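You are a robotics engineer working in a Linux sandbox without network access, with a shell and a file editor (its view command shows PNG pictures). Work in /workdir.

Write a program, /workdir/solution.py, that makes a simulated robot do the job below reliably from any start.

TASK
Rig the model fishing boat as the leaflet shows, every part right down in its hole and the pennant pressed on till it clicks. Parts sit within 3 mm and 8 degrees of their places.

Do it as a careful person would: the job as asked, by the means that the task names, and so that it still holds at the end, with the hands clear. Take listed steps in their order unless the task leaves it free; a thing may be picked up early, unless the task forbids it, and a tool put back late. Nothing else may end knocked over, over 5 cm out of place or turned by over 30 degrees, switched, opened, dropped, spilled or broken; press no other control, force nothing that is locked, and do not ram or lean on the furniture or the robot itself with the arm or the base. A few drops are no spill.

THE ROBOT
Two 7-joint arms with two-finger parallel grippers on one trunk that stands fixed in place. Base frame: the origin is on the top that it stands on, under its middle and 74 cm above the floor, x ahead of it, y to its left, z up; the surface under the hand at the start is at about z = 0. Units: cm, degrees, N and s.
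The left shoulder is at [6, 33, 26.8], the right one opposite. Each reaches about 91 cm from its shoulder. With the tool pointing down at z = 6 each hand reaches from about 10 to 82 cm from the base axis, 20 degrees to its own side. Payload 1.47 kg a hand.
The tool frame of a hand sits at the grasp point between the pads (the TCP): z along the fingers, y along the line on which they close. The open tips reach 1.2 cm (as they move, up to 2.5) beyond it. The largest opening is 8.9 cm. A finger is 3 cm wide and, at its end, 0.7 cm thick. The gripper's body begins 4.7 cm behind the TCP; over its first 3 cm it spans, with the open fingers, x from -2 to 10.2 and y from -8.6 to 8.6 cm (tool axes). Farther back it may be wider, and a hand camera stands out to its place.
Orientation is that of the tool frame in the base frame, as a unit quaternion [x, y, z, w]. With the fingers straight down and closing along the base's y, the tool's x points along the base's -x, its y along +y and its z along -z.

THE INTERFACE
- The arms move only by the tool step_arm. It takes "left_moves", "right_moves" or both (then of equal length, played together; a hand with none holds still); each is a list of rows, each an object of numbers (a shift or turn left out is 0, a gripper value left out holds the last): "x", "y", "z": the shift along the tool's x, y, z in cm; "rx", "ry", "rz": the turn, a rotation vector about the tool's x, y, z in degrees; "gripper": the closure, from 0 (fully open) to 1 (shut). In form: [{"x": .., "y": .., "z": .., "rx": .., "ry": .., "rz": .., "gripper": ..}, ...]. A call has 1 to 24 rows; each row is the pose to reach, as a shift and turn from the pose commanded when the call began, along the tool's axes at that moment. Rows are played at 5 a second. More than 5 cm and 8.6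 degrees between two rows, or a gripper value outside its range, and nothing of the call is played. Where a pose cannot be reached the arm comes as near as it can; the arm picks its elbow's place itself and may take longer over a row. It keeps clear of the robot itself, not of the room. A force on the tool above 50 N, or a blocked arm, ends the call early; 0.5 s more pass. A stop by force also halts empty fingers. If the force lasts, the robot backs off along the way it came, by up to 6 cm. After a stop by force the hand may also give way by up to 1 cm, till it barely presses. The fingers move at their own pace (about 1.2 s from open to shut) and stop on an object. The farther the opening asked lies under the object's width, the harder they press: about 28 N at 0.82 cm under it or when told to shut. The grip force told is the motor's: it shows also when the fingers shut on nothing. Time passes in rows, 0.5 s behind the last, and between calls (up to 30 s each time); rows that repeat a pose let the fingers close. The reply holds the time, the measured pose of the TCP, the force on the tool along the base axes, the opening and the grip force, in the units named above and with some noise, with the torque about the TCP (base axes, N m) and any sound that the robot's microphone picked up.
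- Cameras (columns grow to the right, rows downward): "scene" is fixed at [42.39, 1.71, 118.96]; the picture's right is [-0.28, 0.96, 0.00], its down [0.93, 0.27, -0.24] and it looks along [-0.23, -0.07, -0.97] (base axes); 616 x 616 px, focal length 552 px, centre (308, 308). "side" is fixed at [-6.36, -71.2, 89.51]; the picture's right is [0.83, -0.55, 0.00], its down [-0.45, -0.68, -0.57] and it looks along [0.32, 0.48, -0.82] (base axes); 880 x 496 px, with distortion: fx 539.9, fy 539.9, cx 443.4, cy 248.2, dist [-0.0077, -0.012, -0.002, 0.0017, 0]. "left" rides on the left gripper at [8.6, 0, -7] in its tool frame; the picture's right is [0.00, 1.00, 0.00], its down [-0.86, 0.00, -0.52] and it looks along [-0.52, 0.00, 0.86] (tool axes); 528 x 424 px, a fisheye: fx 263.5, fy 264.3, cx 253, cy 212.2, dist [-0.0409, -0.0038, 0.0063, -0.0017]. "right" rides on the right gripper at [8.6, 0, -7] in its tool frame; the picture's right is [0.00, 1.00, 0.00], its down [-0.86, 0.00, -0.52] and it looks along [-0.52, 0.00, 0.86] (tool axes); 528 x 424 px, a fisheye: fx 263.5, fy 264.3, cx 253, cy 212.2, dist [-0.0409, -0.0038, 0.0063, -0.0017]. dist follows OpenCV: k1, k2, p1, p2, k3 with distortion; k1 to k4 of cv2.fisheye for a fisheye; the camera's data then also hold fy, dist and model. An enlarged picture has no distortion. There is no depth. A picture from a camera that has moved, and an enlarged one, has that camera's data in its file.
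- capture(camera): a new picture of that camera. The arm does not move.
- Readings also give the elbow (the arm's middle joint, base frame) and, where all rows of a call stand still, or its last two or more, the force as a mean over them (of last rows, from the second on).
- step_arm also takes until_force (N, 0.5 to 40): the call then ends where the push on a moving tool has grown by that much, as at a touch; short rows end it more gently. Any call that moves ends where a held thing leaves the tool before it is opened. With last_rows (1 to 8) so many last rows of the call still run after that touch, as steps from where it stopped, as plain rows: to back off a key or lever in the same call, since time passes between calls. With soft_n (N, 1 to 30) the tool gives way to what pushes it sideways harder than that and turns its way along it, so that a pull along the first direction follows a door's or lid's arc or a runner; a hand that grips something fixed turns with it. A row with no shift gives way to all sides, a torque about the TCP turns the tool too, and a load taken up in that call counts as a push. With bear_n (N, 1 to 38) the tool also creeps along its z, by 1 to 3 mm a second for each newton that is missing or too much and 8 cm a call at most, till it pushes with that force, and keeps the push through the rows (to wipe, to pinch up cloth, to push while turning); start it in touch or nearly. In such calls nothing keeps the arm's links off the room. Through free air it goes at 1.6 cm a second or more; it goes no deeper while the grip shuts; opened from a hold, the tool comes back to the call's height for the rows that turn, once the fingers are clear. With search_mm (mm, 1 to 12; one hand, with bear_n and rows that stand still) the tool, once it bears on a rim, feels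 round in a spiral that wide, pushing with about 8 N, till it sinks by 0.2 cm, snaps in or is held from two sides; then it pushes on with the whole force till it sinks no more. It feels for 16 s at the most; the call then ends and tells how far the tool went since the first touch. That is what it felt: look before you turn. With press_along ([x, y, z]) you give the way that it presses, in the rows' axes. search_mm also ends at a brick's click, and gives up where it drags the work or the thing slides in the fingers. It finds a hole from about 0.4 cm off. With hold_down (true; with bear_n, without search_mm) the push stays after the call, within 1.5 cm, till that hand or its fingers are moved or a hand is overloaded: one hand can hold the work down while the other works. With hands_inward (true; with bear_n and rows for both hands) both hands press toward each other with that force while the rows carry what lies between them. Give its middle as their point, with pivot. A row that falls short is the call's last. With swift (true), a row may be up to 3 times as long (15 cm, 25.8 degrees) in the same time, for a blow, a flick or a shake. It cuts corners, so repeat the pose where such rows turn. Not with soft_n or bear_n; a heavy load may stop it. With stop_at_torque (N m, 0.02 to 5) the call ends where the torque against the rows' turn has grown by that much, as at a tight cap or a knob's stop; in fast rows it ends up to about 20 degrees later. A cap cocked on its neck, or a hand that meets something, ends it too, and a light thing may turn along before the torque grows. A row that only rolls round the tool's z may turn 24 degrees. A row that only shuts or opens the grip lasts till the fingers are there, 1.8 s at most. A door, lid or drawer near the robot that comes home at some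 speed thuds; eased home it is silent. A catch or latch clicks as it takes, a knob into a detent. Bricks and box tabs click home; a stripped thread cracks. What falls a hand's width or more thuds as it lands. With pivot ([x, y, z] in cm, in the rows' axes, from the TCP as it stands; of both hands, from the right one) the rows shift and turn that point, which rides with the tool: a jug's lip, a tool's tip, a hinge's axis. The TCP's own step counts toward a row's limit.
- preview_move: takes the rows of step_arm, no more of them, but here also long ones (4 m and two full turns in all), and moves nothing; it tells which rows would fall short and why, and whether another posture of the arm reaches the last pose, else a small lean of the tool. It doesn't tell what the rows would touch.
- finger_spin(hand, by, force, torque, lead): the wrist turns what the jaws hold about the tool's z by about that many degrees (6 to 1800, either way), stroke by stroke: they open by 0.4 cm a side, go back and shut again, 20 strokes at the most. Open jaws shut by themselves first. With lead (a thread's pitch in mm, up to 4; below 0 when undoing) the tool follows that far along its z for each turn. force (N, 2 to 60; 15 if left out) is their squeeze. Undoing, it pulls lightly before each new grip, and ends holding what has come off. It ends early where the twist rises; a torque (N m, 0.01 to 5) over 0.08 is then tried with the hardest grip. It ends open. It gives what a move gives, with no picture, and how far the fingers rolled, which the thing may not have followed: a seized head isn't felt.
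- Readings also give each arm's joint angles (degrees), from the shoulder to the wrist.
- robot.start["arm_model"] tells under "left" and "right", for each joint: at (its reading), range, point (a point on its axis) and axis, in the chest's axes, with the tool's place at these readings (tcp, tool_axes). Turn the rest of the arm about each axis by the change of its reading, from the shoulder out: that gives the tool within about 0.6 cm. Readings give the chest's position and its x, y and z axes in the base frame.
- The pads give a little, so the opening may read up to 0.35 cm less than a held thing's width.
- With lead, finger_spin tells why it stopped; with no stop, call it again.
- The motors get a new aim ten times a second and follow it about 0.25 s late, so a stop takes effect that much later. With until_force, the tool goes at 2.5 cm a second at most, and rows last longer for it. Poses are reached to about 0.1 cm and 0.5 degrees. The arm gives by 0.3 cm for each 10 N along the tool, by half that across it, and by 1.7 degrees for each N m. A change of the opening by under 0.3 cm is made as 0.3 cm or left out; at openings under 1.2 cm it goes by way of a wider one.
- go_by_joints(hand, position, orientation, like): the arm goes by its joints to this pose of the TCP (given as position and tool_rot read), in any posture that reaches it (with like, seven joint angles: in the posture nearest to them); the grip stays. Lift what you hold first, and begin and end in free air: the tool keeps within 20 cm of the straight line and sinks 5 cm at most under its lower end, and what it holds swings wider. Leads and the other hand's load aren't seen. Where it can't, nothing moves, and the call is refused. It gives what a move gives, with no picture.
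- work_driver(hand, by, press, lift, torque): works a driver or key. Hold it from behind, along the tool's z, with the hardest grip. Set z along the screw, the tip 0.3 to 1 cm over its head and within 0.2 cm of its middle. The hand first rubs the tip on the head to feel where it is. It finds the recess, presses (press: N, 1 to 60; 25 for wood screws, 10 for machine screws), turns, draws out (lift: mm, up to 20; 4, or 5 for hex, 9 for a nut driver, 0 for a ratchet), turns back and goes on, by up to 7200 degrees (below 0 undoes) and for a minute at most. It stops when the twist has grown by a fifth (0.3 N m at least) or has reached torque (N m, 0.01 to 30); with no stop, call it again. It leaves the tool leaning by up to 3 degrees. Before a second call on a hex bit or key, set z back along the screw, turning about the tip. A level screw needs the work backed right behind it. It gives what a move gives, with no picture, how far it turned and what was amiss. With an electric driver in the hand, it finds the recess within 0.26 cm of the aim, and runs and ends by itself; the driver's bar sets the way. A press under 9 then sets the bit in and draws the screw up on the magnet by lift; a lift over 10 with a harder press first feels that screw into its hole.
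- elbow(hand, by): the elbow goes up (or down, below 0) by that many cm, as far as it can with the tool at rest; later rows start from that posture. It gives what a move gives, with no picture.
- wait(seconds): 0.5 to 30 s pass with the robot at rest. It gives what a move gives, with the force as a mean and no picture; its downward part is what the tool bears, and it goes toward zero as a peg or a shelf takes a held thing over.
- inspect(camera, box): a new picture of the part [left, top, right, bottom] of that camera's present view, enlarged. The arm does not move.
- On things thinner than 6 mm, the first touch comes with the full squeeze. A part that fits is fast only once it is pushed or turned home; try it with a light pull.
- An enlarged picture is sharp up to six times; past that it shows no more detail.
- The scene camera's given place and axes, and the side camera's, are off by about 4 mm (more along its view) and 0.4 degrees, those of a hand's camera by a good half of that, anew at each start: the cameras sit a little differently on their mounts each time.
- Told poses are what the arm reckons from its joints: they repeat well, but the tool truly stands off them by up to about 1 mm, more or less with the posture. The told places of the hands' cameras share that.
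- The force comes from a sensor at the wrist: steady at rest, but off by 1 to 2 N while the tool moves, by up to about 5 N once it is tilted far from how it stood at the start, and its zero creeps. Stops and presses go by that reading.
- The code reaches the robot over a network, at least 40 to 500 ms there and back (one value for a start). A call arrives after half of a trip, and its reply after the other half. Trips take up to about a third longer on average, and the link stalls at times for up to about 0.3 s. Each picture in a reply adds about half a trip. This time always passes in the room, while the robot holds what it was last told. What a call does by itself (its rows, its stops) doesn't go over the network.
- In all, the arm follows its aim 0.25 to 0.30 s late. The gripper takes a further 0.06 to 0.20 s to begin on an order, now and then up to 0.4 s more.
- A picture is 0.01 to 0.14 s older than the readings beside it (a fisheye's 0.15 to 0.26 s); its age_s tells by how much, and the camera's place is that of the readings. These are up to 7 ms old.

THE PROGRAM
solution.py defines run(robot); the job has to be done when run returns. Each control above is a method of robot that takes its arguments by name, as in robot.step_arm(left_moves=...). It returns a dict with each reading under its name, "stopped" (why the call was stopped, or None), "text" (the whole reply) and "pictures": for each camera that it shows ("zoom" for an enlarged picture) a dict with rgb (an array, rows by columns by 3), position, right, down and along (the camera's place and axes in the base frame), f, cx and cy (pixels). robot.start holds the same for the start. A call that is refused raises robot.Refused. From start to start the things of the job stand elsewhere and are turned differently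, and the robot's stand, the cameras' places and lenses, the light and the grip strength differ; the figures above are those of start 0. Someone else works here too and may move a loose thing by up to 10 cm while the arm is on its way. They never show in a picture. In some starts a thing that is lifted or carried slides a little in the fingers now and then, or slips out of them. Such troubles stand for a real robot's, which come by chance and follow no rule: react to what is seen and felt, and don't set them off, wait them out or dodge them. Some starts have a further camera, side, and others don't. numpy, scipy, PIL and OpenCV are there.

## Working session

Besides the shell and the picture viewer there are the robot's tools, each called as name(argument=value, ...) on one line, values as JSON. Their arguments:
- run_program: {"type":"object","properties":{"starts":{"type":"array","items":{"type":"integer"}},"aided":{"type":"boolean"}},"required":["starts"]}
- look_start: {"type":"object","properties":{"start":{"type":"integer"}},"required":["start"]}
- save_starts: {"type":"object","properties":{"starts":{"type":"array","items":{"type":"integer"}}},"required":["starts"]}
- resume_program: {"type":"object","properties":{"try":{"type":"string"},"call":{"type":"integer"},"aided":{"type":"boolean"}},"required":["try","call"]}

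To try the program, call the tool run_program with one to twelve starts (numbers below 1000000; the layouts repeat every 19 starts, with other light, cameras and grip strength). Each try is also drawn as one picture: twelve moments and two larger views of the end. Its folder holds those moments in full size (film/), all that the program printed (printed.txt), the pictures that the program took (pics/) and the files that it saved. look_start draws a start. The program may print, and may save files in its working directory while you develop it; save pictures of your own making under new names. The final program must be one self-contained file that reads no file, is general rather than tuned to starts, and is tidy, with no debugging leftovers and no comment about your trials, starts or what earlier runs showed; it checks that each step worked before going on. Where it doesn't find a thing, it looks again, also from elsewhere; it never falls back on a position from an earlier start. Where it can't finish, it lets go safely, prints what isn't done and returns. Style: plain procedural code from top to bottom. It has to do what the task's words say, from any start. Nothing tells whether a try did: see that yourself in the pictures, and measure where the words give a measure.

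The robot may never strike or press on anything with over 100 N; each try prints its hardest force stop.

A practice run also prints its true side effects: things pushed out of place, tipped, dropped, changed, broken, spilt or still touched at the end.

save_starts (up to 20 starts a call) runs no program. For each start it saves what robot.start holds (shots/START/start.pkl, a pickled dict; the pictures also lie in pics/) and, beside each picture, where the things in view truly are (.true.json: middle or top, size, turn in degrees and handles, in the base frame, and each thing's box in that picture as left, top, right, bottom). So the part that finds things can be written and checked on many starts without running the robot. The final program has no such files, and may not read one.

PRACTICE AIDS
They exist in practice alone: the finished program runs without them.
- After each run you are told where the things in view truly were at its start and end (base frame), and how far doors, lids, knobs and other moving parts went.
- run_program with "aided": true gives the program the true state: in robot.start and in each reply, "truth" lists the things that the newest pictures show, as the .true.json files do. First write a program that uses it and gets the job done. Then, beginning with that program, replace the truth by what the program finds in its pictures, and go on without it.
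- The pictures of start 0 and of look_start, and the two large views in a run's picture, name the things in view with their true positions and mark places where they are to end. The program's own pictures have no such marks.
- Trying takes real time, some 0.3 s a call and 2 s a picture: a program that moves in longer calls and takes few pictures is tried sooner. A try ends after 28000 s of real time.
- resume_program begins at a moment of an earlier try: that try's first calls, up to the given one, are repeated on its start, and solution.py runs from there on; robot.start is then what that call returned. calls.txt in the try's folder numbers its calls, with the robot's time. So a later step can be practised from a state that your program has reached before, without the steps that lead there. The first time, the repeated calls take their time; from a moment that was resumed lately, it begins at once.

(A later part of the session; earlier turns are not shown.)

```bash
cd /workdir && cat src/a_geometry.py src/b_models.py
```

```text
import functools
import time

import numpy as np
import cv2
from scipy import ndimage
from scipy.sparse.csgraph import dijkstra
from scipy.spatial import ConvexHull, cKDTree
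from scipy.spatial.transform import Rotation

# ---------------------------------------------------------------- poses (4 x 4, cm)

EX, EY, EZ = np.eye(3)


def pose(point=(0, 0, 0), axes=np.eye(3)):
    T = np.eye(4)
    T[:3, :3] = axes
    T[:3, 3] = point
    return T


def turn(axis, degrees):
    return cv2.Rodrigues(np.asarray(axis, float) * np.radians(degrees))[0]


def turn_vector(axes):
    return Rotation.from_matrix(axes).as_rotvec(degrees=True)


def turn_angle(axes):
    return np.degrees(np.arccos(np.clip((np.trace(axes[:3, :3]) - 1) / 2, -1, 1)))


def inverse(T):
    return pose(-T[:3, 3] @ T[:3, :3], T[:3, :3].T)


def apply(T, points):
    return np.asarray(points) @ T[:3, :3].T + T[:3, 3]


def shifted(T, shift):
    return pose(T[:3, 3] + shift, T[:3, :3])


def twist(change):
    """The pose for a shift (cm) and a rotation vector (radians)."""
    return pose(change[:3], cv2.Rodrigues(np.array(change[3:], float))[0])


def is_near(A, B, distance, angle):
    return np.linalg.norm(A[:3, 3] - B[:3, 3]) < distance and turn_angle(inverse(A) @ B) < angle


def unit(v):
    return v / (np.linalg.norm(v, axis=-1, keepdims=True) + 1e-12)


# ---------------------------------------------------------------- shapes made of convex solids


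def span(size):
    return (-size / 2, size / 2) if np.isscalar(size) else size


def box(x, y, z, bevel=0.0):
    """Corners of a box; each side is a length about zero or a (low, high) pair."""
    corners = np.array([(a, b, c) for a in span(x) for b in span(y) for c in span(z)], float)
    if not bevel:
        return corners
    inward = np.sign(corners.mean(0) - corners) * bevel
    return np.vstack([corners + inward * (1 - axis) for axis in np.eye(3)])


def lathe(profile, at=(0, 0, 0), axes=np.eye(3), sides=20):
    """Corners of a round solid from (radius, height) pairs."""
    angles = np.arange(sides) * 2 * np.pi / sides
    rings = [(r * np.cos(a), r * np.sin(a), z) for r, z in profile for a in angles]
    return apply(pose(at, axes), rings)


def rod(start, end, radius, sides=12):
    along = unit(np.subtract(end, start))
    across = unit(np.cross(along, EZ))
    axes = np.array([across, np.cross(along, across), along]).T
    length = np.linalg.norm(np.subtract(end, start))
    return lathe([(radius, 0), (radius, length)], start, axes, sides)


def plate(outline, thickness):
    """Corners of a flat solid from its outline in x and z."""
    return np.array([(x, y, z) for x, z in outline for y in span(thickness)], float)


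def peg(x, y, length, at=(0, 0, 0)):
    """A square peg with a tapered end; a negative length points down."""
    shaft = box(x, y, (0, length - 0.14 * np.sign(length)))
    return np.vstack([shaft, box(x - 0.2, y - 0.2, (length, length))[::2]]) + at


def thin(points, spacing):
    """One of the points from each cell of a grid."""
    cells = np.round(points / spacing) @ (1, 1e3, 1e6)
    return points[np.unique(cells, return_index=True)[1]]


def shape(*solids):
    """Join (colour, corners) pairs into one shape with its edges, faces and surface dots."""
    corners, planes, first_plane, ends, normals, owner, facets = [], [], [], [], [], [], []
    for number, (_, points) in enumerate(solids):
        skin = ConvexHull(points)
        faces = skin.equations
        for i, (triangle, neighbours) in enumerate(zip(skin.simplices, skin.neighbors)):
            facets.append((points[triangle], faces[i, :3], number))
            for k, j in enumerate(neighbours):
                if i < j and faces[i, :3] @ faces[j, :3] < 0.99999:
                    ends.append(np.delete(triangle, k) + len(corners))
                    normals.append((faces[i, :3], faces[j, :3]))
                    owner.append(number)
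        first_plane.append(len(planes))
        planes.extend(np.unique(np.round(faces, 5), axis=0))
        corners.extend(points)
    corners, planes = np.array(corners), np.array(planes)
    triangles, facing, source = map(np.array, zip(*facets))
    sides = triangles[:, 1:] - triangles[:, :1]
    areas = np.linalg.norm(np.cross(sides[:, 0], sides[:, 1]), axis=1) / 2
    chance = np.random.default_rng(0)
    count = int(np.clip(areas.sum() * 40, 2000, 15000))
    drawn = chance.choice(len(areas), count, p=areas / areas.sum())
    dots = np.einsum("nk,nkj->nj", chance.dirichlet((1, 1, 1), count), triangles[drawn])
    beyond = (dots + facing[drawn] * 0.002) @ planes[:, :3].T + planes[:, 3]
    outside = np.maximum.reduceat(beyond, first_plane, axis=1).min(1) > 0
    dots, drawn = dots[outside], drawn[outside]
    middle = (corners.min(0) + corners.max(0)) / 2
    return dict(solids=solids, corners=corners, planes=planes, first_plane=first_plane,
                ends=np.array(ends), normals=np.array(normals), owner=np.array(owner),
                colours=np.array([colour for colour, _ in solids]),
                dots=dots, dot_normals=facing[drawn], dot_owner=source[drawn],
                area=areas.sum() * outside.mean(), middle=middle,
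                radius=np.linalg.norm(corners - middle, axis=1).max(),
                crust=thin(np.vstack([corners, dots]), 0.25 if areas.sum() < 2500 else 0.5))


def ray_hits(body, eye, targets):
    """For each ray and solid: the share of the way to the target at which it enters, or inf."""
    planes = body["planes"]
    slope = (targets - eye) @ planes[:, :3].T + 1e-12
    share = -(planes[:, :3] @ eye + planes[:, 3]) / slope
    enter = np.maximum.reduceat(np.where(slope < 0, share, 0), body["first_plane"], axis=1)
    leave = np.minimum.reduceat(np.where(slope > 0, share, np.inf), body["first_plane"], axis=1)
    return np.where(enter < leave, enter, np.inf)


# ---------------------------------------------------------------- the kit and what stands around it
# A part's origin lies on the axis of its peg or socket, level with the face it sits on; x is forward.


def spot(x, y, size):
    """The dark mouth of a round (diameter) or square (two sides) hole."""
    if np.isscalar(size):
        return "dark", lathe([(size / 2, -0.01), (size / 2, 0.008)], (x, y, 0), sides=16)
    return "dark", box(*size, (-0.01, 0.008)) + (x, y, 0)


def round_peg(radius, length):
    return lathe([(radius, 0), (radius, 0.13 - length), (radius - 0.1, -length)])


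def collar(radius, height):
    return lathe([(radius, 0), (radius, height - 0.06), (radius - 0.06, height)])


def deck_plan(inset, *heights):
    """Corners round the outline of the deck, drawn in by the inset, at each of the heights."""
    half = (3.22, 3.93, 4.52, 4.98, 5.28, 5.46, 5.5, 5.39, 5.02, 4.35, 3.36, 1.95, 0.25)
    side = np.column_stack([np.linspace(-1, 1, 13) * (16.5 - inset), np.subtract(half, inset)])
    return np.array([(x, y, z) for z in heights for x, y in np.vstack([side, side[::-1] * (1, -1)])])


def gaff_rig(colour, boom, throat, peak):
    """Boom, gaff and cloth of a four-cornered sail."""
    return (("brown", rod((0, 0, 4.6), (-boom, 0, 5), 0.235)), ("brown", rod((0, 0, throat), (peak[0], 0, peak[1]), 0.195)),
            (colour, plate([(0, 4.6), (0.3 - boom, 5), peak, (0, throat)], 0.2)))


def finger_layer(half, base, tip, rounding, inner, outer):
    side = [(half, base), (half, tip - rounding), (half - 0.3 * rounding, tip - 0.3 * rounding),
            (half - rounding, tip)]
    return "black", plate(side + [(-x, z) for x, z in side], (inner, outer))


HOLES = {"rudder": (0.72, 0.72), "mizzen": (0.82, 0.82), "deckhouse": (1.62, 2.42), "hatch": (2.82, 3.22),
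         "mainsail": (1.02, 1.02), "windlass": (0.72, 2.02), "jib": (2.02, 0.82), "cask": 0.82, "pole": 0.62}

# In the leaflet's order: what each part goes on, and where.
SEATS = {
    "rudder": ("hull", pose((-15.3, 0, 0))),
    "tiller": ("rudder", pose((-2.1, 0, 1.2))),
    "deckhouse": ("hull", pose((-7.1, 0, 0))),
    "hatch": ("hull", pose((-1.7, 0, 0))),
    "cask": ("hull", pose((-3.9, -3.9, 0))),
    "windlass": ("hull", pose((7.9, 0, 0))),
    "mizzen": ("hull", pose((-10.9, 0, 0))),
    "mainsail": ("hull", pose((3.5, 0, 0))),
    "jib": ("hull", pose((12.1, 0, 0))),
    "pole 1": ("hull", pose((3.5, -3.8, 0))),
    "pole 2": ("hull", pose((3.5, 3.8, 0))),
    "pennant": ("mainsail", pose((0, 0, 18.4)))}

# The slot that each part has in its rack.
SLOTS = {
    "rudder": ("sail_rack", pose((6.55, -8, 4.6))),
    "mizzen": ("sail_rack", pose((7, -2.5, 0), turn(EY, -2))),
    "mainsail": ("sail_rack", pose((7, 8.5, 0), turn(EY, -2))),
    "jib": ("sail_rack", pose((-0.8, 3, 0))),
    "pole 1": ("sail_rack", pose((-6, -8, 0))),
    "pole 2": ("sail_rack", pose((-6, -2.5, 0))),
    "tiller": ("fittings_rack", pose((-5.5, -7, 0))),
    "pennant": ("fittings_rack", pose((5, -7, 0))),
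    "deckhouse": ("fittings_rack", pose((-3.9, 7.5, 0))),
    "hatch": ("fittings_rack", pose((4, 7.5, 0))),
    "windlass": ("fittings_rack", pose((-3.9, 0, 0))),
    "cask": ("fittings_rack", pose((4, 0, 0)))}
FITTINGS = ("deckhouse", "hatch", "windlass", "cask")

DECK_HOLES = [spot(*T[:2, 3], HOLES[name.split()[0]]) for name, (on, T) in SEATS.items() if on == "hull"]

SHAPES = {
    "hull": shape(("any", deck_plan(0, -8, -0.05)), ("wood", deck_plan(0.02, -0.1, 0)), *DECK_HOLES,
                  *[("white", rod(a, b, 0.175, 6)) for a, b in zip(deck_plan(0, 0), deck_plan(0, 0, 0)[1:])]),
    "sail_rack": shape(("wood", box(19, 21, (-2.4, 0), 0.06))),
    "fittings_rack": shape(("wood", box(14, 21, (-2.4, 0), 0.06)),
                           *[spot(*SLOTS[name][1][:2, 3], HOLES[name]) for name in FITTINGS],
                           *[("any", peg(0.5, 0.5, 0.9, SLOTS[name][1][:3, 3])) for name in ("tiller", "pennant")]),
    "rudder": shape(("white", box((-2.8, 0.6), 1.2, (0, 1.2), 0.07)), ("white", peg(0.8, 0.8, 1.7, (-2.1, 0, 1))),
                    ("red", peg(0.7, 0.7, -1.35)), ("red", box((-2.8, -1.54), 0.5, (-6.6, 0.1))),
                    ("red", plate([(-2.8, -1.2), (-4.6, -4), (-4.6, -6.6), (-1.54, -6.6), (-1.54, -1.2)], 0.5))),
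    "tiller": shape(("dark", box(1.77, 1.77, (0, 1.3), 0.03)), ("black", box(0.8, 0.8, (-0.004, 1.304))),
                    ("dark", box((0.5, 4.97), 0.58, (0.06, 1.24), 0.12))),
    "deckhouse": shape(("red", box(3.6, 4, (2.17, 2.6), 0.12)), ("white", box(3.2, 3.6, (0, 2.3), 0.05)),
                       ("white", peg(1.6, 2.4, -1.2)),
                       *[("black", rod((x, -1.82, 1.25), (x, 1.82, 1.25), 0.3)) for x in (-0.7, 0.7)]),
    "hatch": shape(("green", box(3.6, 4, (0, 1.4), 0.09)), ("green", peg(2.8, 3.2, -1)),
                   *[("wood", box(x, 4, (1.38, 1.5))) for x in ((0.8, 1.2), (-1.2, -0.8))]),
    "cask": shape(("brown", lathe([(0.79, 0), (0.91, 0.6), (0.93, 1.2), (0.91, 1.8), (0.79, 2.39)])),
                  ("brown", round_peg(0.4, 1.2)),
                  *[("black", lathe([(0.935, z - 0.11), (0.935, z + 0.11)])) for z in (0.55, 1.83)]),
    "windlass": shape(("black", box(1.4, 3.6, (0, 0.4), 0.07)), ("black", peg(0.7, 2, -1.2)),
                      *[("black", box(1.2, y, (0.2, 1.91), 0.08)) for y in ((1.1, 1.5), (-1.5, -1.1))],
                      *[("yellow", lathe([(0.45, 0), (0.55, y)], (0, 0, 1.24), turn(EX, 90), 12))
                        for y in (1.1, -1.1)]),
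    "mizzen": shape(("white", collar(0.75, 0.5)), ("brown", lathe([(0.395, 0.1), (0.315, 13.5)])),
                    ("brown", peg(0.8, 0.8, -1.8)), *gaff_rig("yellow", 7.8, 9, (-4.65, 12.17))),
    "mainsail": shape(("white", collar(0.85, 0.5)), ("brown", lathe([(0.495, 0.1), (0.4, 18.45)])),
                      ("brown", peg(1, 1, -1.8)), ("brown", lathe([(0.25, 18), (0.25, 19.3), (0.15, 19.5)])),
                      *gaff_rig("red", 12.48, 12.27, (-7.55, 16.62))),
    "jib": shape(("brown", box(2.76, 1.39, (0, 1.37), 0.08)), ("brown", peg(2, 0.8, -1.8)),
                 ("brown", rod((0, 0, 0.75), (8.37, 0, 1.09), 0.295)),
                 ("white", plate([(-3.39, 3.39), (-5.97, 14.46), (7.8, 1.19)], 0.22))),
    "pole": shape(("wood", collar(0.545, 0.45)), ("wood", lathe([(0.405, 0.1), (0.345, 13.5)])),
                  ("white", lathe([(0.345, 13.5), (0.28, 16.5)])), ("wood", round_peg(0.3, 1.8))),
    "pennant": shape(("yellow", lathe([(0.645, 0), (0.645, 1.58), (0.31, 1.95)])),
                     ("blue", plate([(-3.6, 1), (-0.5, 0.28), (-0.5, 1.72)], 0.16))),
    "bottle": shape(("juice", lathe([(2.6, 0), (2.6, 9.8), (2.3, 11.3), (1.5, 13)])),
                    ("any", lathe([(1.5, 13), (1.5, 16.5)]))),
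    "leaflet": shape(("white", plate([(0, 0.6), (13.9, 26.5), (14.1, 26.4), (0.2, 0.5)], 42)),
                     ("any", plate([(0.4, 0), (14.1, 26), (19.3, 0)], 41.6))),
    "clutter": shape(("any", box((-12, 45), (-16, -6), (0, 17))), ("any", box((-12, 45), (-80, -16), (0, 25))),
                     ("any", box((27, 45), (-16, -6), (0, 27)))),
    "foot": shape(("any", lathe([(6.4, 0), (6.4, 1.5)])), ("any", lathe([(4.8, 0), (4.8, 20)]))),
    "post": shape(("any", lathe([(4.8, 0), (4.8, 12)])), ("any", box((-11, 6), 6, (9, 12)))),
    "finger": shape(finger_layer(1.46, -3.65, -0.04, 0.26, 0, 0.19), finger_layer(1.6, -4, 0, 0.26, 0.19, 0.69),
                    finger_layer(0.79, -4.3, -0.78, 0.47, 0.69, 1.39), ("any", box(3.4, (0.1, 4.4), (-9, -3.4)))),
    "palm": shape(("any", np.vstack([box(4, 10, (-5, -4.7)), box(7.6, 10, (-15, -9))])))}


def headings(*angles):
    return [turn(EZ, angle - 90) for angle in angles]


# Where the pads may take a part: the point between them, the turns that give the line on which
# they close, the part's width there, and how much less that grip is liked.
ACROSS, LENGTHWISE, ANY_WAY = headings(90, 270), headings(0, 180), headings(*range(0, 360, 30))
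END_TO_END = [turn(EX, 90), turn(EX, -90)]
GRIPS = {
    "rudder": [((-0.9, 0, 0.95), ACROSS, 1.2, 0), ((-1.1, 0, 0.9), LENGTHWISE, 3.4, 1)],
    "tiller": [((0, 0, 0.95), ACROSS, 1.8, 0)],
    "deckhouse": [((0, 0, 2.4), LENGTHWISE, 3.6, 0), ((0, 0, 2.4), ACROSS, 4, 0)],
    "hatch": [((0, 0, 0.95), LENGTHWISE, 3.6, 0), ((0, 0, 0.95), ACROSS, 4, 0)],
    "cask": [((0, 0, 1.4), ANY_WAY, 1.87, 0)],
    "windlass": [((0, 0, 1.4), ACROSS, 3, 0), ((0, 0, 1.4), LENGTHWISE, 1.2, 0)],
    "mizzen": [((0, 0, 10), ACROSS, 0.7, 0), ((0, 0, 12.6), ANY_WAY, 0.67, 0.4)],
    "mainsail": [((0, 0, 15.8), ACROSS, 0.88, 0), ((0, 0, 17), ANY_WAY, 0.87, 0.3)],
    "jib": [((0, 0, 0.95), ACROSS, 1.4, 0), ((0, 0, 6.6), ACROSS, 0.2, 0), ((-3.3, 0, 9.8), ACROSS, 0.2, 0.6)],
    "pole": [((0, 0, 12.8), ANY_WAY, 0.72, 0), ((0, 0, 14.8), ANY_WAY, 0.7, 0.3)],
    "pennant": [((0, 0, 1.3), ACROSS, 1.29, 0), ((0, 0, 1.3), headings(60, 120, 240, 300), 1.29, 0.5)]}

# More grips, good only for picking a part up and holding it out to the other hand.
HANDLES = {
    "rudder": [((-3.1, 0, -5), ACROSS, 0.5, 0), *[((-3.07, y, -5.3), LENGTHWISE, 3.06, 1) for y in (-0.15, 0.15)]],
    "tiller": [((3.8, 0, 0.65), ACROSS, 0.58, 0), ((3.8, 0, 0.65), END_TO_END, 1.18, 0)],
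    "deckhouse": [((0, 0, -0.8), LENGTHWISE, 1.6, 0), ((0, 0, -0.8), ACROSS, 2.4, 0),
                  ((0, 0, 0.7), END_TO_END, 3.8, 1)],
    "hatch": [((0, 0, -0.7), LENGTHWISE, 2.8, 0), ((0, 0, -0.7), ACROSS, 3.2, 0), ((0, 0, 0.25), END_TO_END, 2.5, 1)],
    "cask": [((0, 0, -0.7), ANY_WAY, 0.8, 0), ((0, 0, -0.6), headings(*range(0, 360, 10)), 1.87, 1),
             ((0, 0, 0.6), END_TO_END, 3.6, 1)],
    "windlass": [((0, 0, -0.8), LENGTHWISE, 0.7, 0), ((0, 0, -0.8), ACROSS, 2, 0), ((0, 0, 0.3), END_TO_END, 3, 1)],
    "mizzen": [((0, 0, 2.5), ANY_WAY, 0.77, 0), ((-4.6, 0, 8), ACROSS, 0.2, 1)],
    "mainsail": [((0, 0, 2.5), ANY_WAY, 0.97, 0), ((-8.5, 0, 9.5), ACROSS, 0.2, 1)],
    "jib": [((0, 0, -1.2), LENGTHWISE, 2, 0), ((0, 0, -1.2), ACROSS, 0.8, 0), ((6, 0, 1), ACROSS, 0.6, 1)],
    "pole": [((0, 0, 3), ANY_WAY, 0.79, 0), ((0, 0, 8), ANY_WAY, 0.75, 0)],
    "pennant": [((-2.3, 0, 1), ACROSS, 0.16, 0), ((0, 0, 1), END_TO_END, 1.95, 1)]}

# How far each part goes in from the first touch.
STROKES = {"rudder": 1.4, "tiller": 1.5, "deckhouse": 1.2, "hatch": 1.0, "cask": 1.2, "windlass": 1.2,
           "mizzen": 1.8, "mainsail": 1.8, "jib": 1.8, "pole": 1.8, "pennant": 1.1}

TOPS = ("hull", "fittings_rack", "sail_rack")
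ROUND = ("cask", "pole", "bottle")
REVERSIBLE = ("deckhouse", "hatch", "windlass")


def kind(name):
    return name.split()[0]


def same_turns(name, every=30):
    """The turns about its own axis under which a thing looks and fits the same."""
    every = every if kind(name) in ROUND else 180 if name in REVERSIBLE else 360
    return [pose(axes=turn(EZ, angle)) for angle in range(0, 360, every)]


@functools.cache
def rest_poses(name):
    """The ways in which a thing can rest on a level top at z = 0, with its middle over the origin."""
    body = SHAPES[kind(name)]
    downs = [-EZ]
    if name in SEATS:
        centre = body["dots"].mean(0)
        faces = ConvexHull(body["corners"]).equations
        heights = -(faces[:, :3] @ centre + faces[:, 3])
        downs = []
        for down in faces[np.argsort(heights), :3]:
            nudged = down + 0.07 * unit(np.cross(down, lathe([(1, 0.4), (1, -0.4)], sides=6)))
            met = faces[np.argmax(nudged @ faces[:, :3].T / heights, axis=1), :3]
            twins = np.array([T[:3, :3] @ down for T in same_turns(name, 6)])
            if (met @ twins.T).max(1).min() > 0.99 and all((twins @ known).max() < 0.97 for known in downs):
                downs.append(down)
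    poses = []
    for down in downs:
        if kind(name) in ROUND:
            down = np.array([0, np.hypot(*down[:2]), down[2]])
        axes = turn(unit(np.cross(down + 1e-9, -EZ)), np.degrees(np.arccos(np.clip(-down[2], -1, 1))))
        x, y, _ = axes @ body["middle"]
        poses.append(pose((-x, -y, (body["corners"] @ down).max()), axes))
    return poses
```

```bash
cd /workdir && cat src/c_arms.py src/d_motion.py
```

```text
# ---------------------------------------------------------------- the arms and the room they need

HANDS = ("left", "right")
OTHER = {"left": "right", "right": "left"}
MIRROR = {"left": np.array([1.0, -1, 1]), "right": np.ones(3)}
WIDEST = 8.87
CAMERA = pose((8.6, 0, -7), turn(EY, -31.15) @ turn(EZ, 90))

# The right arm stretched upright, from its shoulder; the left one is its mirror image.
JOINTS = np.array([(0, 0, 0), (0, 0, 0), (0, 0, 0), (5.25, 0, 29.3),
                   (-2.5, 0, 63.55), (-2.5, 0, 63.55), (-10.1, 0, 88.23)])
LOWEST = np.array([-163, -104, -163, 40, -163, -83, -160])
HIGHEST = np.array([163, 106, 163, 174, 163, 166, 160])
PARKED = np.array([-150.0, -8, 80, 84, 0, 90, 0])
# Balls that cover the links: link, x, y, z, radius.
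LINK_BALLS = np.array([
    (1, 0, 7, 0, 5.8), (1, 0, 8, 6, 5), (1, 0, 7, 11, 5.5), (1, 0, 1, 11, 5.5), (1, 0, 0, 17, 4.8),
    (2, 1, 0, 23, 4.8), (2, 5.25, 3, 29.3, 5.3), (2, 5.25, -2, 29.3, 5),
    (3, 5.25, -7, 29.3, 5.3), (3, 1, -8, 33, 4.5), (3, -2.5, -6.5, 37, 5), (3, -2.5, 0, 38, 5),
    (3, -2.5, 0, 43, 4.6), (4, -2.5, 0, 48, 4.6), (4, -2.5, -4, 53, 4), (4, -2.5, -6, 58, 3.8),
    (4, -2.5, -4.5, 63.5, 4.6), (5, -2.5, 1.5, 63.5, 4.8), (5, -9.5, 0, 59.5, 4.3),
    (5, -10.1, 0, 65, 4.3)])
UPPER_ARM, FOREARM, WRIST, HAND, PALM = slice(0, 5), slice(5, 15), slice(15, None), slice(21, None), slice(21, 22)
FOOT_BALLS = np.array([(0, 0, -25, 6.8), (0, 0, -19, 5.4), (0, 0, -13, 5.4), (0, 0, -7, 5.4), (0, 0, 0, 5.7)])
POST_BALLS = np.array([(0, 0, 3, 5.5), (0, 0, 9, 5.5), (4, 0, 10, 3), (-7, 0, 10, 5), (-9.5, 1, 79, 8)]
                      + [(0.5 - 0.207 * z, 0, z, 3) for z in range(14, 76, 3)])

now = {}       # the robot, its newest reply, and what is known about each hand
places = {}    # the pose of each thing that has been found and is not in a hand


def tip_reach(width):
    """How far the finger tips stand beyond the TCP at that opening."""
    return np.sqrt(5.5 ** 2 - (width / 2 - 0.89) ** 2) - 2.9


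def both_sides(balls):
    return np.vstack([balls, np.multiply(balls, (1, -1, 1, 1))])


def rough_hand(width):
    """A few large balls that cover the gripper, in the tool frame."""
    y, z = width / 2, tip_reach(width)
    body = [(0, 0, -18, 4.8), (0, 0, -12.5, 4.5), (9.2, 0, -8.4, 2.2), (6, 0, -10.8, 2.4)]
    side = [(0, y + 0.4, z - 1.4, 1.9), (0, y + 0.9, z - 4, 2), (0, 3.2 + 0.35 * width, z - 7, 2.5),
            (0, 2.2, -7.6, 3.3)]
    return np.vstack([body, both_sides(side)])


def fine_hand(width):
    """Many small balls that follow the fingers closely and the rest of the gripper with room to spare."""
    y, z = width / 2, tip_reach(width)
    side = [(x, y + 0.33, z - 0.33 - 0.7 * i, 0.33) for x in np.linspace(-1.27, 1.27, 5) for i in range(6)]
    side += [(x, y + out, z - 0.12, 0.17) for x in (-1.48, 1.48) for out in (0.1, 0.58)]
    side += [(x, y + 0.8, z - 1.35 - 0.9 * i, 0.58) for x in (-0.3, 0.3) for i in range(4)]
    for x in (-0.9, 0.9):
        side += [(x, y + 1.2, z - 4.7, 1.15), (x, y + 2.7, z - 6.1, 1.6)]
        side += [(x, across, -6.1, 2.25) for across in (0.7, 2.2, 3.7)]
    side += [(0, 3.8 + 0.35 * width, z - 7.2, 2.3), (0, 2.2, -9, 3.6)]
    body = [(0, 0, -18, 5.4), (0, 0, -15, 5), (0, 0, -12, 4.9),
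            (9.3, 0, -8.3, 2.5), (7.3, 0, -10, 2.4), (5.2, 0, -11.3, 2.4)]
    return np.vstack([body, both_sides(side)])


def hinge(degrees, joint):
    """Rotation matrices for angles of a joint; the even joints turn about z, the odd ones about y."""
    c, s = np.cos(np.radians(degrees)), np.sin(np.radians(degrees))
    i, j, k = (2, 0, 1) if joint % 2 else (0, 1, 2)
    axes = np.zeros((len(c), 3, 3))
    axes[:, i, i], axes[:, j, j], axes[:, j, i], axes[:, i, j], axes[:, k, k] = c, c, s, -s, 1
    return axes


def link_frames(hand, postures):
    """Axes (mirrored for the left arm) and joint points of all links in each posture."""
    postures = np.atleast_2d(postures)
    axes, points = np.empty((len(postures), 7, 3, 3)), np.empty((len(postures), 7, 3))
    frame, point = np.diag(MIRROR[hand]), now[hand]["shoulder"]
    for joint in range(7):
        point = point + frame @ (JOINTS[joint] - JOINTS[max(joint - 1, 0)])
        frame = frame @ hinge(postures[:, joint], joint)
        axes[:, joint], points[:, joint] = frame, point
    return axes, points


def tool_at(hand, posture):
    axes, points = link_frames(hand, posture)
    return pose(points[0, 6], axes[0, 6] * MIRROR[hand] * (-1, -1, 1))


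def postures_for(hand, T):
    """A spread of the postures within the joints' range that put the tool at T."""
    roll = np.tile(np.arange(-160.0, 161, 5), 2)
    flange = MIRROR[hand][:, None] * T[:3, :3] * MIRROR[hand] * (-1, -1, 1)
    last = flange @ hinge(-roll, 6)
    wrist = MIRROR[hand] * (T[:3, 3] - now[hand]["shoulder"]) - last @ (JOINTS[6] - JOINTS[5])
    upper, fore = JOINTS[3], JOINTS[4] - JOINTS[3]
    bend = ((wrist ** 2).sum(1) - upper @ upper - fore @ fore) / (2 * np.sqrt((upper @ upper) * (fore @ fore)))
    elbow = np.degrees(np.arccos(bend.clip(-1, 1)) + np.arccos(unit(upper) @ unit(fore)))
    before = -fore - upper @ hinge(elbow, 3)
    after = -np.einsum("nji,nj->ni", last, wrist)
    sine = -after[:, 1] / before[:, 0]
    swing = np.arcsin(sine.clip(-1, 1))
    swing[len(roll) // 2:] = np.pi - swing[len(roll) // 2:]
    nod = np.arctan2(before[:, 0] * np.cos(swing), before[:, 2]) - np.arctan2(after[:, 0], after[:, 2])
    outer = np.column_stack([elbow, np.degrees(swing), np.degrees(nod), roll])
    ball = last @ (hinge(outer[:, 0], 3) @ hinge(outer[:, 1], 4) @ hinge(outer[:, 2], 5)).transpose(0, 2, 1)
    inner = np.degrees([np.arctan2(ball[:, 1, 2], ball[:, 0, 2]), np.arccos(ball[:, 2, 2].clip(-1, 1)),
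                        np.arctan2(ball[:, 2, 1], -ball[:, 2, 0])]).T
    found = np.hstack([inner, outer])[(abs(bend) < 1) & (abs(sine) < 1)]
    found = np.vstack([found, found * (1, -1, 1, 1, 1, 1, 1) + (180, 0, 180, 0, 0, 0, 0)])
    found = (found + 180) % 360 - 180
    return found[in_range(found)]


def in_range(postures):
    return ((postures >= LOWEST) & (postures <= HIGHEST)).all(-1)


def strain(postures):
    """How awkward postures are: twisted, or near the end of a joint's range."""
    share = (2 * postures - LOWEST - HIGHEST) / (HIGHEST - LOWEST)
    return 0.6 * (share ** 10).sum(-1) + share ** 2 @ (0.5, 0.1, 0.9, 0, 0.9, 0.1, 0.1)


def follow(hand, posture, poses):
    """The postures through which the arm follows the poses with the least motion, or None."""
    way = []
    for T in poses:
        for _ in range(8):
            axes, points = (value[0] for value in link_frames(hand, posture))
            tool = axes[6] * MIRROR[hand] * (-1, -1, 1)
            error = np.r_[(T[:3, 3] - points[6]) / 30, cv2.Rodrigues(T[:3, :3] @ tool.T)[0].ravel()]
            if error @ error < 1e-5:
                break
            spins = np.array([axes[j, :, 1] if j % 2 else axes[j, :, 2] for j in range(7)]) * MIRROR[hand][1]
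            rates = np.vstack([np.cross(spins, points[6] - points).T / 30, spins.T])
            posture = posture + np.degrees(rates.T @ np.linalg.solve(rates @ rates.T + 1e-4 * np.eye(6), error))
        if error @ error >= 1e-5 or not in_range(posture):
            return None
        way.append(posture)
    return np.array(way)


def arm_balls(hand, postures, tool_balls):
    """Centres (posture, ball, xyz) and radii of the balls of the links and of the tool."""
    axes, points = link_frames(hand, postures)
    link = np.r_[LINK_BALLS[:, 0].astype(int), np.full(len(tool_balls), 6)]
    local = np.vstack([LINK_BALLS[:, 1:4] - JOINTS[link[:len(LINK_BALLS)]],
                       tool_balls[:, :3] * MIRROR[hand] * (-1, -1, 1)])
    centres = np.einsum("nbij,bj->nbi", axes[:, link], local) + points[:, link]
    return centres, np.r_[LINK_BALLS[:, 4], tool_balls[:, 3]]


def ball_gaps(centres, radii, other_centres, other_radii):
    """For each posture, the least gap between two sets of balls."""
    squares = ((centres ** 2).sum(-1)[..., None] + (other_centres ** 2).sum(-1)[..., None, :]
               - 2 * centres @ np.swapaxes(other_centres, -1, -2))
    return (np.sqrt(abs(squares)) - radii[:, None] - other_radii).min((-1, -2))


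def robot_gaps(hand, centres, radii, other_arm):
    """For each posture, the least gap to the post, to the other arm and within the arm itself."""
    own_foot, other_foot = (FOOT_BALLS + np.r_[now[side]["shoulder"], 0] for side in (hand, OTHER[hand]))
    fixed, feet = np.vstack([POST_BALLS, other_foot, other_arm]), np.vstack([own_foot[:4], other_foot])
    return np.min([ball_gaps(centres, radii, fixed[:, :3], fixed[:, 3]),
                   ball_gaps(centres[:, PALM], radii[PALM] + 1.7, feet[:, :3], feet[:, 3]),
                   ball_gaps(centres[:, WRIST], radii[WRIST], own_foot[:, :3], own_foot[:, 3]),
                   ball_gaps(centres[:, WRIST], radii[WRIST], centres[:, UPPER_ARM], radii[UPPER_ARM]),
                   ball_gaps(centres[:, HAND], radii[HAND], centres[:, FOREARM], radii[FOREARM])], axis=0)


def room_gaps(room, centres, radii, enough=5.0):
    """For each set of balls, the least gap (up to enough) to the things and the table."""
    gaps = centres[..., 2] - radii - room["floor"]
    for group in (radii < 1, radii >= 1):
        if group.any():
            far = room["tree"].query(centres[..., group, :], distance_upper_bound=radii[group].max() + enough)[0]
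            gaps[..., group] = np.minimum(gaps[..., group], far - radii[group])
    return np.minimum(gaps.min(-1), enough)


def free_gaps(hand, postures, tool_balls, room, other_arm, enough=5.0):
    """For each posture, the least gap of the whole arm to anything."""
    centres, radii = arm_balls(hand, postures, tool_balls)
    moving = slice(FOREARM.start, None)
    return np.minimum(room_gaps(room, centres[:, moving], radii[moving], enough),
                      robot_gaps(hand, centres, radii, other_arm))


def find_way(hand, first, last, tool_balls, room, other_arm, direct):
    """Postures from first to last between which the joints may turn evenly, or None."""
    chance = now["chance"]
    ends = free_gaps(hand, [first, last], tool_balls, room, other_arm) - 0.3
    for count, margin in ((0, 3), (150, 3), (400, 2), (800, 1.2)):
        share, raised = chance.random((2, count, 1))
        nodes = first + (last - first) * (1.4 * share - 0.2).clip(0, 1)
        nodes[:, 1::2] += ((-25, 50, 0) - nodes[:, 1::2]) * raised ** 2
        nodes += chance.normal(size=(count, 7)) * chance.random((count, 1)) * (10 + count / 15)
        nodes = np.vstack([first, last, nodes[in_range(nodes)]])
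        keep = free_gaps(hand, nodes, tool_balls, room, other_arm) > margin + 1
        keep[:2] = True
        nodes = nodes[keep][:200]
        lengths = np.linalg.norm((nodes[:, None] - nodes) * (1, 1.5, 1, 1.2, 0.6, 0.6, 0.25), axis=2) + 10
        lengths[:2, :2] *= direct
        for _ in range(1 + count):
            before = dijkstra(lengths, indices=1, return_predecessors=True)[1]
            if before[0] < 0:
                break
            route = [0]
            while route[-1] != 1:
                route.append(before[route[-1]])
            for a, b in zip(route, route[1:]):
                steps = np.linspace(nodes[a], nodes[b], int(abs(nodes[a] - nodes[b]).max() / 2) + 2)
                eased = [gap + 0.1 * abs(steps - end).max(1) for gap, end in zip(ends, (first, last))]
                needed = np.minimum(np.min(eased, axis=0), margin)
                if (free_gaps(hand, steps, tool_balls, room, other_arm, margin) < needed).any():
                    lengths[a, b] = lengths[b, a] = 0
                    lengths[[a, b]] *= 1.08
                    lengths[:, [a, b]] *= 1.08
                    break
            else:
                return nodes[route]
    return None


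# ---------------------------------------------------------------- moving

TALLEST = 27.0    # the arms stay above this height until they have seen what stands on the table


class Trouble(Exception):
    """A step did not work."""


def note_readings(reply):
    for hand in HANDS:
        axes = Rotation.from_quat(reply[hand + "_tool_rot"]).as_matrix()
        now[hand].update(tool=pose(reply[hand + "_position"], axes),
                         posture=np.array(reply[hand + "_joint angles"]),
                         width=float(np.clip(reply[hand + "_grip_width"], 0, WIDEST)),
                         force=np.array(reply[hand + "_wrist_force"]))
    now["heard"] += str(reply.get("heard", ""))
    hand = holder()
    if hand and ("left the tool" in (reply["stopped"] or "") or now[hand]["width"] < 0.4 * now[hand]["bite"] - 0.1):
        raise Trouble(f"the {lose(hand)} has slipped out")
    return reply


def holder():
    return next((hand for hand in HANDS if now[hand]["holds"]), None)


def held_pose(hand):
    return now[hand]["tool"] @ now[hand]["hold"]


def lose(hand):
    """Note that the hand no longer has its part, and where that was; gives its name."""
    arm = now[hand]
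    name = arm["holds"]
    now["lost"][name] = held_pose(hand)
    arm.update(holds=None, hold=None)
    return name


def begin(robot):
    places.clear()
    now.clear()
    now.update(robot=robot, chance=np.random.default_rng(0), floor=TALLEST, seated=[], lost={}, heard="")
    for hand in HANDS:
        shoulder = np.add(robot.start["chest position"], robot.start["arm_model"][hand]["point"][0])
        now[hand] = dict(shoulder=shoulder, camera=CAMERA, holds=None, hold=None, tried=[])
    note_readings(robot.start)


def step(hand, rows, **options):
    return note_readings(now["robot"].step_arm(**{hand + "_moves": rows}, **options))


def play(hand, poses, **options):
    """Move the tool through the poses, one in each row."""
    ways = inverse(now[hand]["tool"]) @ np.array(poses)
    rows = np.hstack([ways[:, :3, 3], turn_vector(ways[:, :3, :3])]).tolist()
    return step(hand, [dict(zip(("x", "y", "z", "rx", "ry", "rz"), row)) for row in rows], **options)


def move(hand, goal, stride=2.5, **options):
    """Move the tool straight to the goal, by at most a stride in each row."""
    way = inverse(now[hand]["tool"]) @ goal
    count = int(np.clip(np.ceil(max(np.linalg.norm(way[:3, 3]) / stride, turn_angle(way) / 6)), 1, 24))
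    change = np.r_[way[:3, 3], np.radians(turn_vector(way[:3, :3]))]
    return play(hand, [now[hand]["tool"] @ twist(change * (i + 1) / count) for i in range(count)], **options)


def set_opening(hand, width):
    return step(hand, [{"gripper": float(np.clip(1 - width / WIDEST, 0, 1))}] * 2)


def room_without(*names, **more):
    """What the arms must keep off: the table, all things but those named, and any more that are given."""
    crusts = [apply(T, SHAPES[kind(name)]["crust"]) for name, T in {**places, **more}.items() if name not in names]
    return dict(tree=cKDTree(np.vstack(crusts + [POST_BALLS[:1, :3]]), balanced_tree=False), floor=now["floor"])


def gripper_poses(hand, tool=None, wider=0.0):
    """The poses of the fingers and the palm, as they are or with the tool elsewhere and opened wider."""
    tool, width = now[hand]["tool"] if tool is None else tool, now[hand]["width"] + wider
    finger = pose((0, width / 2, tip_reach(width) - 0.1))
    return {f"palm {hand}": tool,
            **{f"finger {hand} {wider} {side}": tool @ pose(axes=turn(EZ, side)) @ finger for side in (0, 180)}}


def load_balls(name, hold):
    """Balls that cover a part at that pose in the hand."""
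    centres = thin(SHAPES[kind(name)]["crust"], 1.6)
    return np.column_stack([apply(hold, centres), np.full(len(centres), 0.8)])


def tool_balls(hand):
    arm = now[hand]
    balls = rough_hand(arm["width"])
    return np.vstack([balls, load_balls(arm["holds"], arm["hold"])]) if arm["holds"] else balls


def standing_arm(hand, posture=None):
    """The balls of an arm that stands still, where it is or in the posture given."""
    centres, radii = arm_balls(hand, now[hand]["posture"] if posture is None else posture, tool_balls(hand))
    return np.column_stack([centres[0], radii])


def check_arrival(hand, reply):
    if reply["stopped"]:
        raise Trouble(f"the {hand} arm was stopped: {reply['stopped']}")


def swing(hand, first, last):
    """Turn the joints evenly, in pieces that keep the tool near a straight line."""
    middle = first + (last - first) * now["chance"].uniform(0.4, 0.6)
    a, b, c = (tool_at(hand, posture) for posture in (first, middle, last))
    if np.linalg.norm(b[:3, 3] - (a[:3, 3] + c[:3, 3]) / 2) > 12 or b[2, 3] < min(a[2, 3], c[2, 3]) - 2.5:
        swing(hand, first, middle)
        swing(hand, middle, last)
        return
    check_arrival(hand, note_readings(now["robot"].go_by_joints(
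        hand=hand, position=c[:3, 3].tolist(), orientation=Rotation.from_matrix(c[:3, :3]).as_quat().tolist(),
        like=last.tolist())))


def trace(hand, posture, room, other_arm):
    """Lead the tool some way toward where that posture has it, if the arm can follow it freely."""
    arm, poses = now[hand], [now[hand]["tool"]]
    for between in np.linspace(arm["posture"], posture, 200):
        if not is_near(tool_at(hand, between), poses[-1], 3, 5):
            poses.append(tool_at(hand, between))
    poses = [*poses, tool_at(hand, posture)][:25]
    postures = follow(hand, arm["posture"], poses)
    if postures is not None:
        gaps = free_gaps(hand, postures, tool_balls(hand), room, other_arm)
        if gaps.min() > min(1, gaps[0] - 0.3):
            check_arrival(hand, play(hand, poses[1:]))


def travel(hand, posture):
    """Take the arm to that posture by a free way; where the robot refuses one, in rows or by another."""
    arm, room, other_arm = now[hand], room_without(), standing_arm(OTHER[hand])
    for refusals in range(10):
        there = is_near(arm["tool"], tool_at(hand, posture), 0.7, 1)
        if there and abs(arm["posture"] - posture).max() < 1 + 8 * refusals:
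            return
        way = find_way(hand, arm["posture"], posture, tool_balls(hand), room, other_arm, refusals % 3 < 2)
        if way is None:
            break
        try:
            for first, last in zip(way, way[1:]):
                swing(hand, first, last)
            return
        except now["robot"].Refused:
            trace(hand, last, room, other_arm)
    raise Trouble(f"the {hand} arm finds no way")


def is_parked(hand):
    return abs(now[hand]["posture"] - PARKED).max() < 10


def park(hand):
    if not is_parked(hand):
        travel(hand, PARKED)


def go(hand, posture):
    """Take the arm to the posture, after clearing the other away unless that holds out a part."""
    if holder() != OTHER[hand]:
        park(OTHER[hand])
    travel(hand, posture)
```

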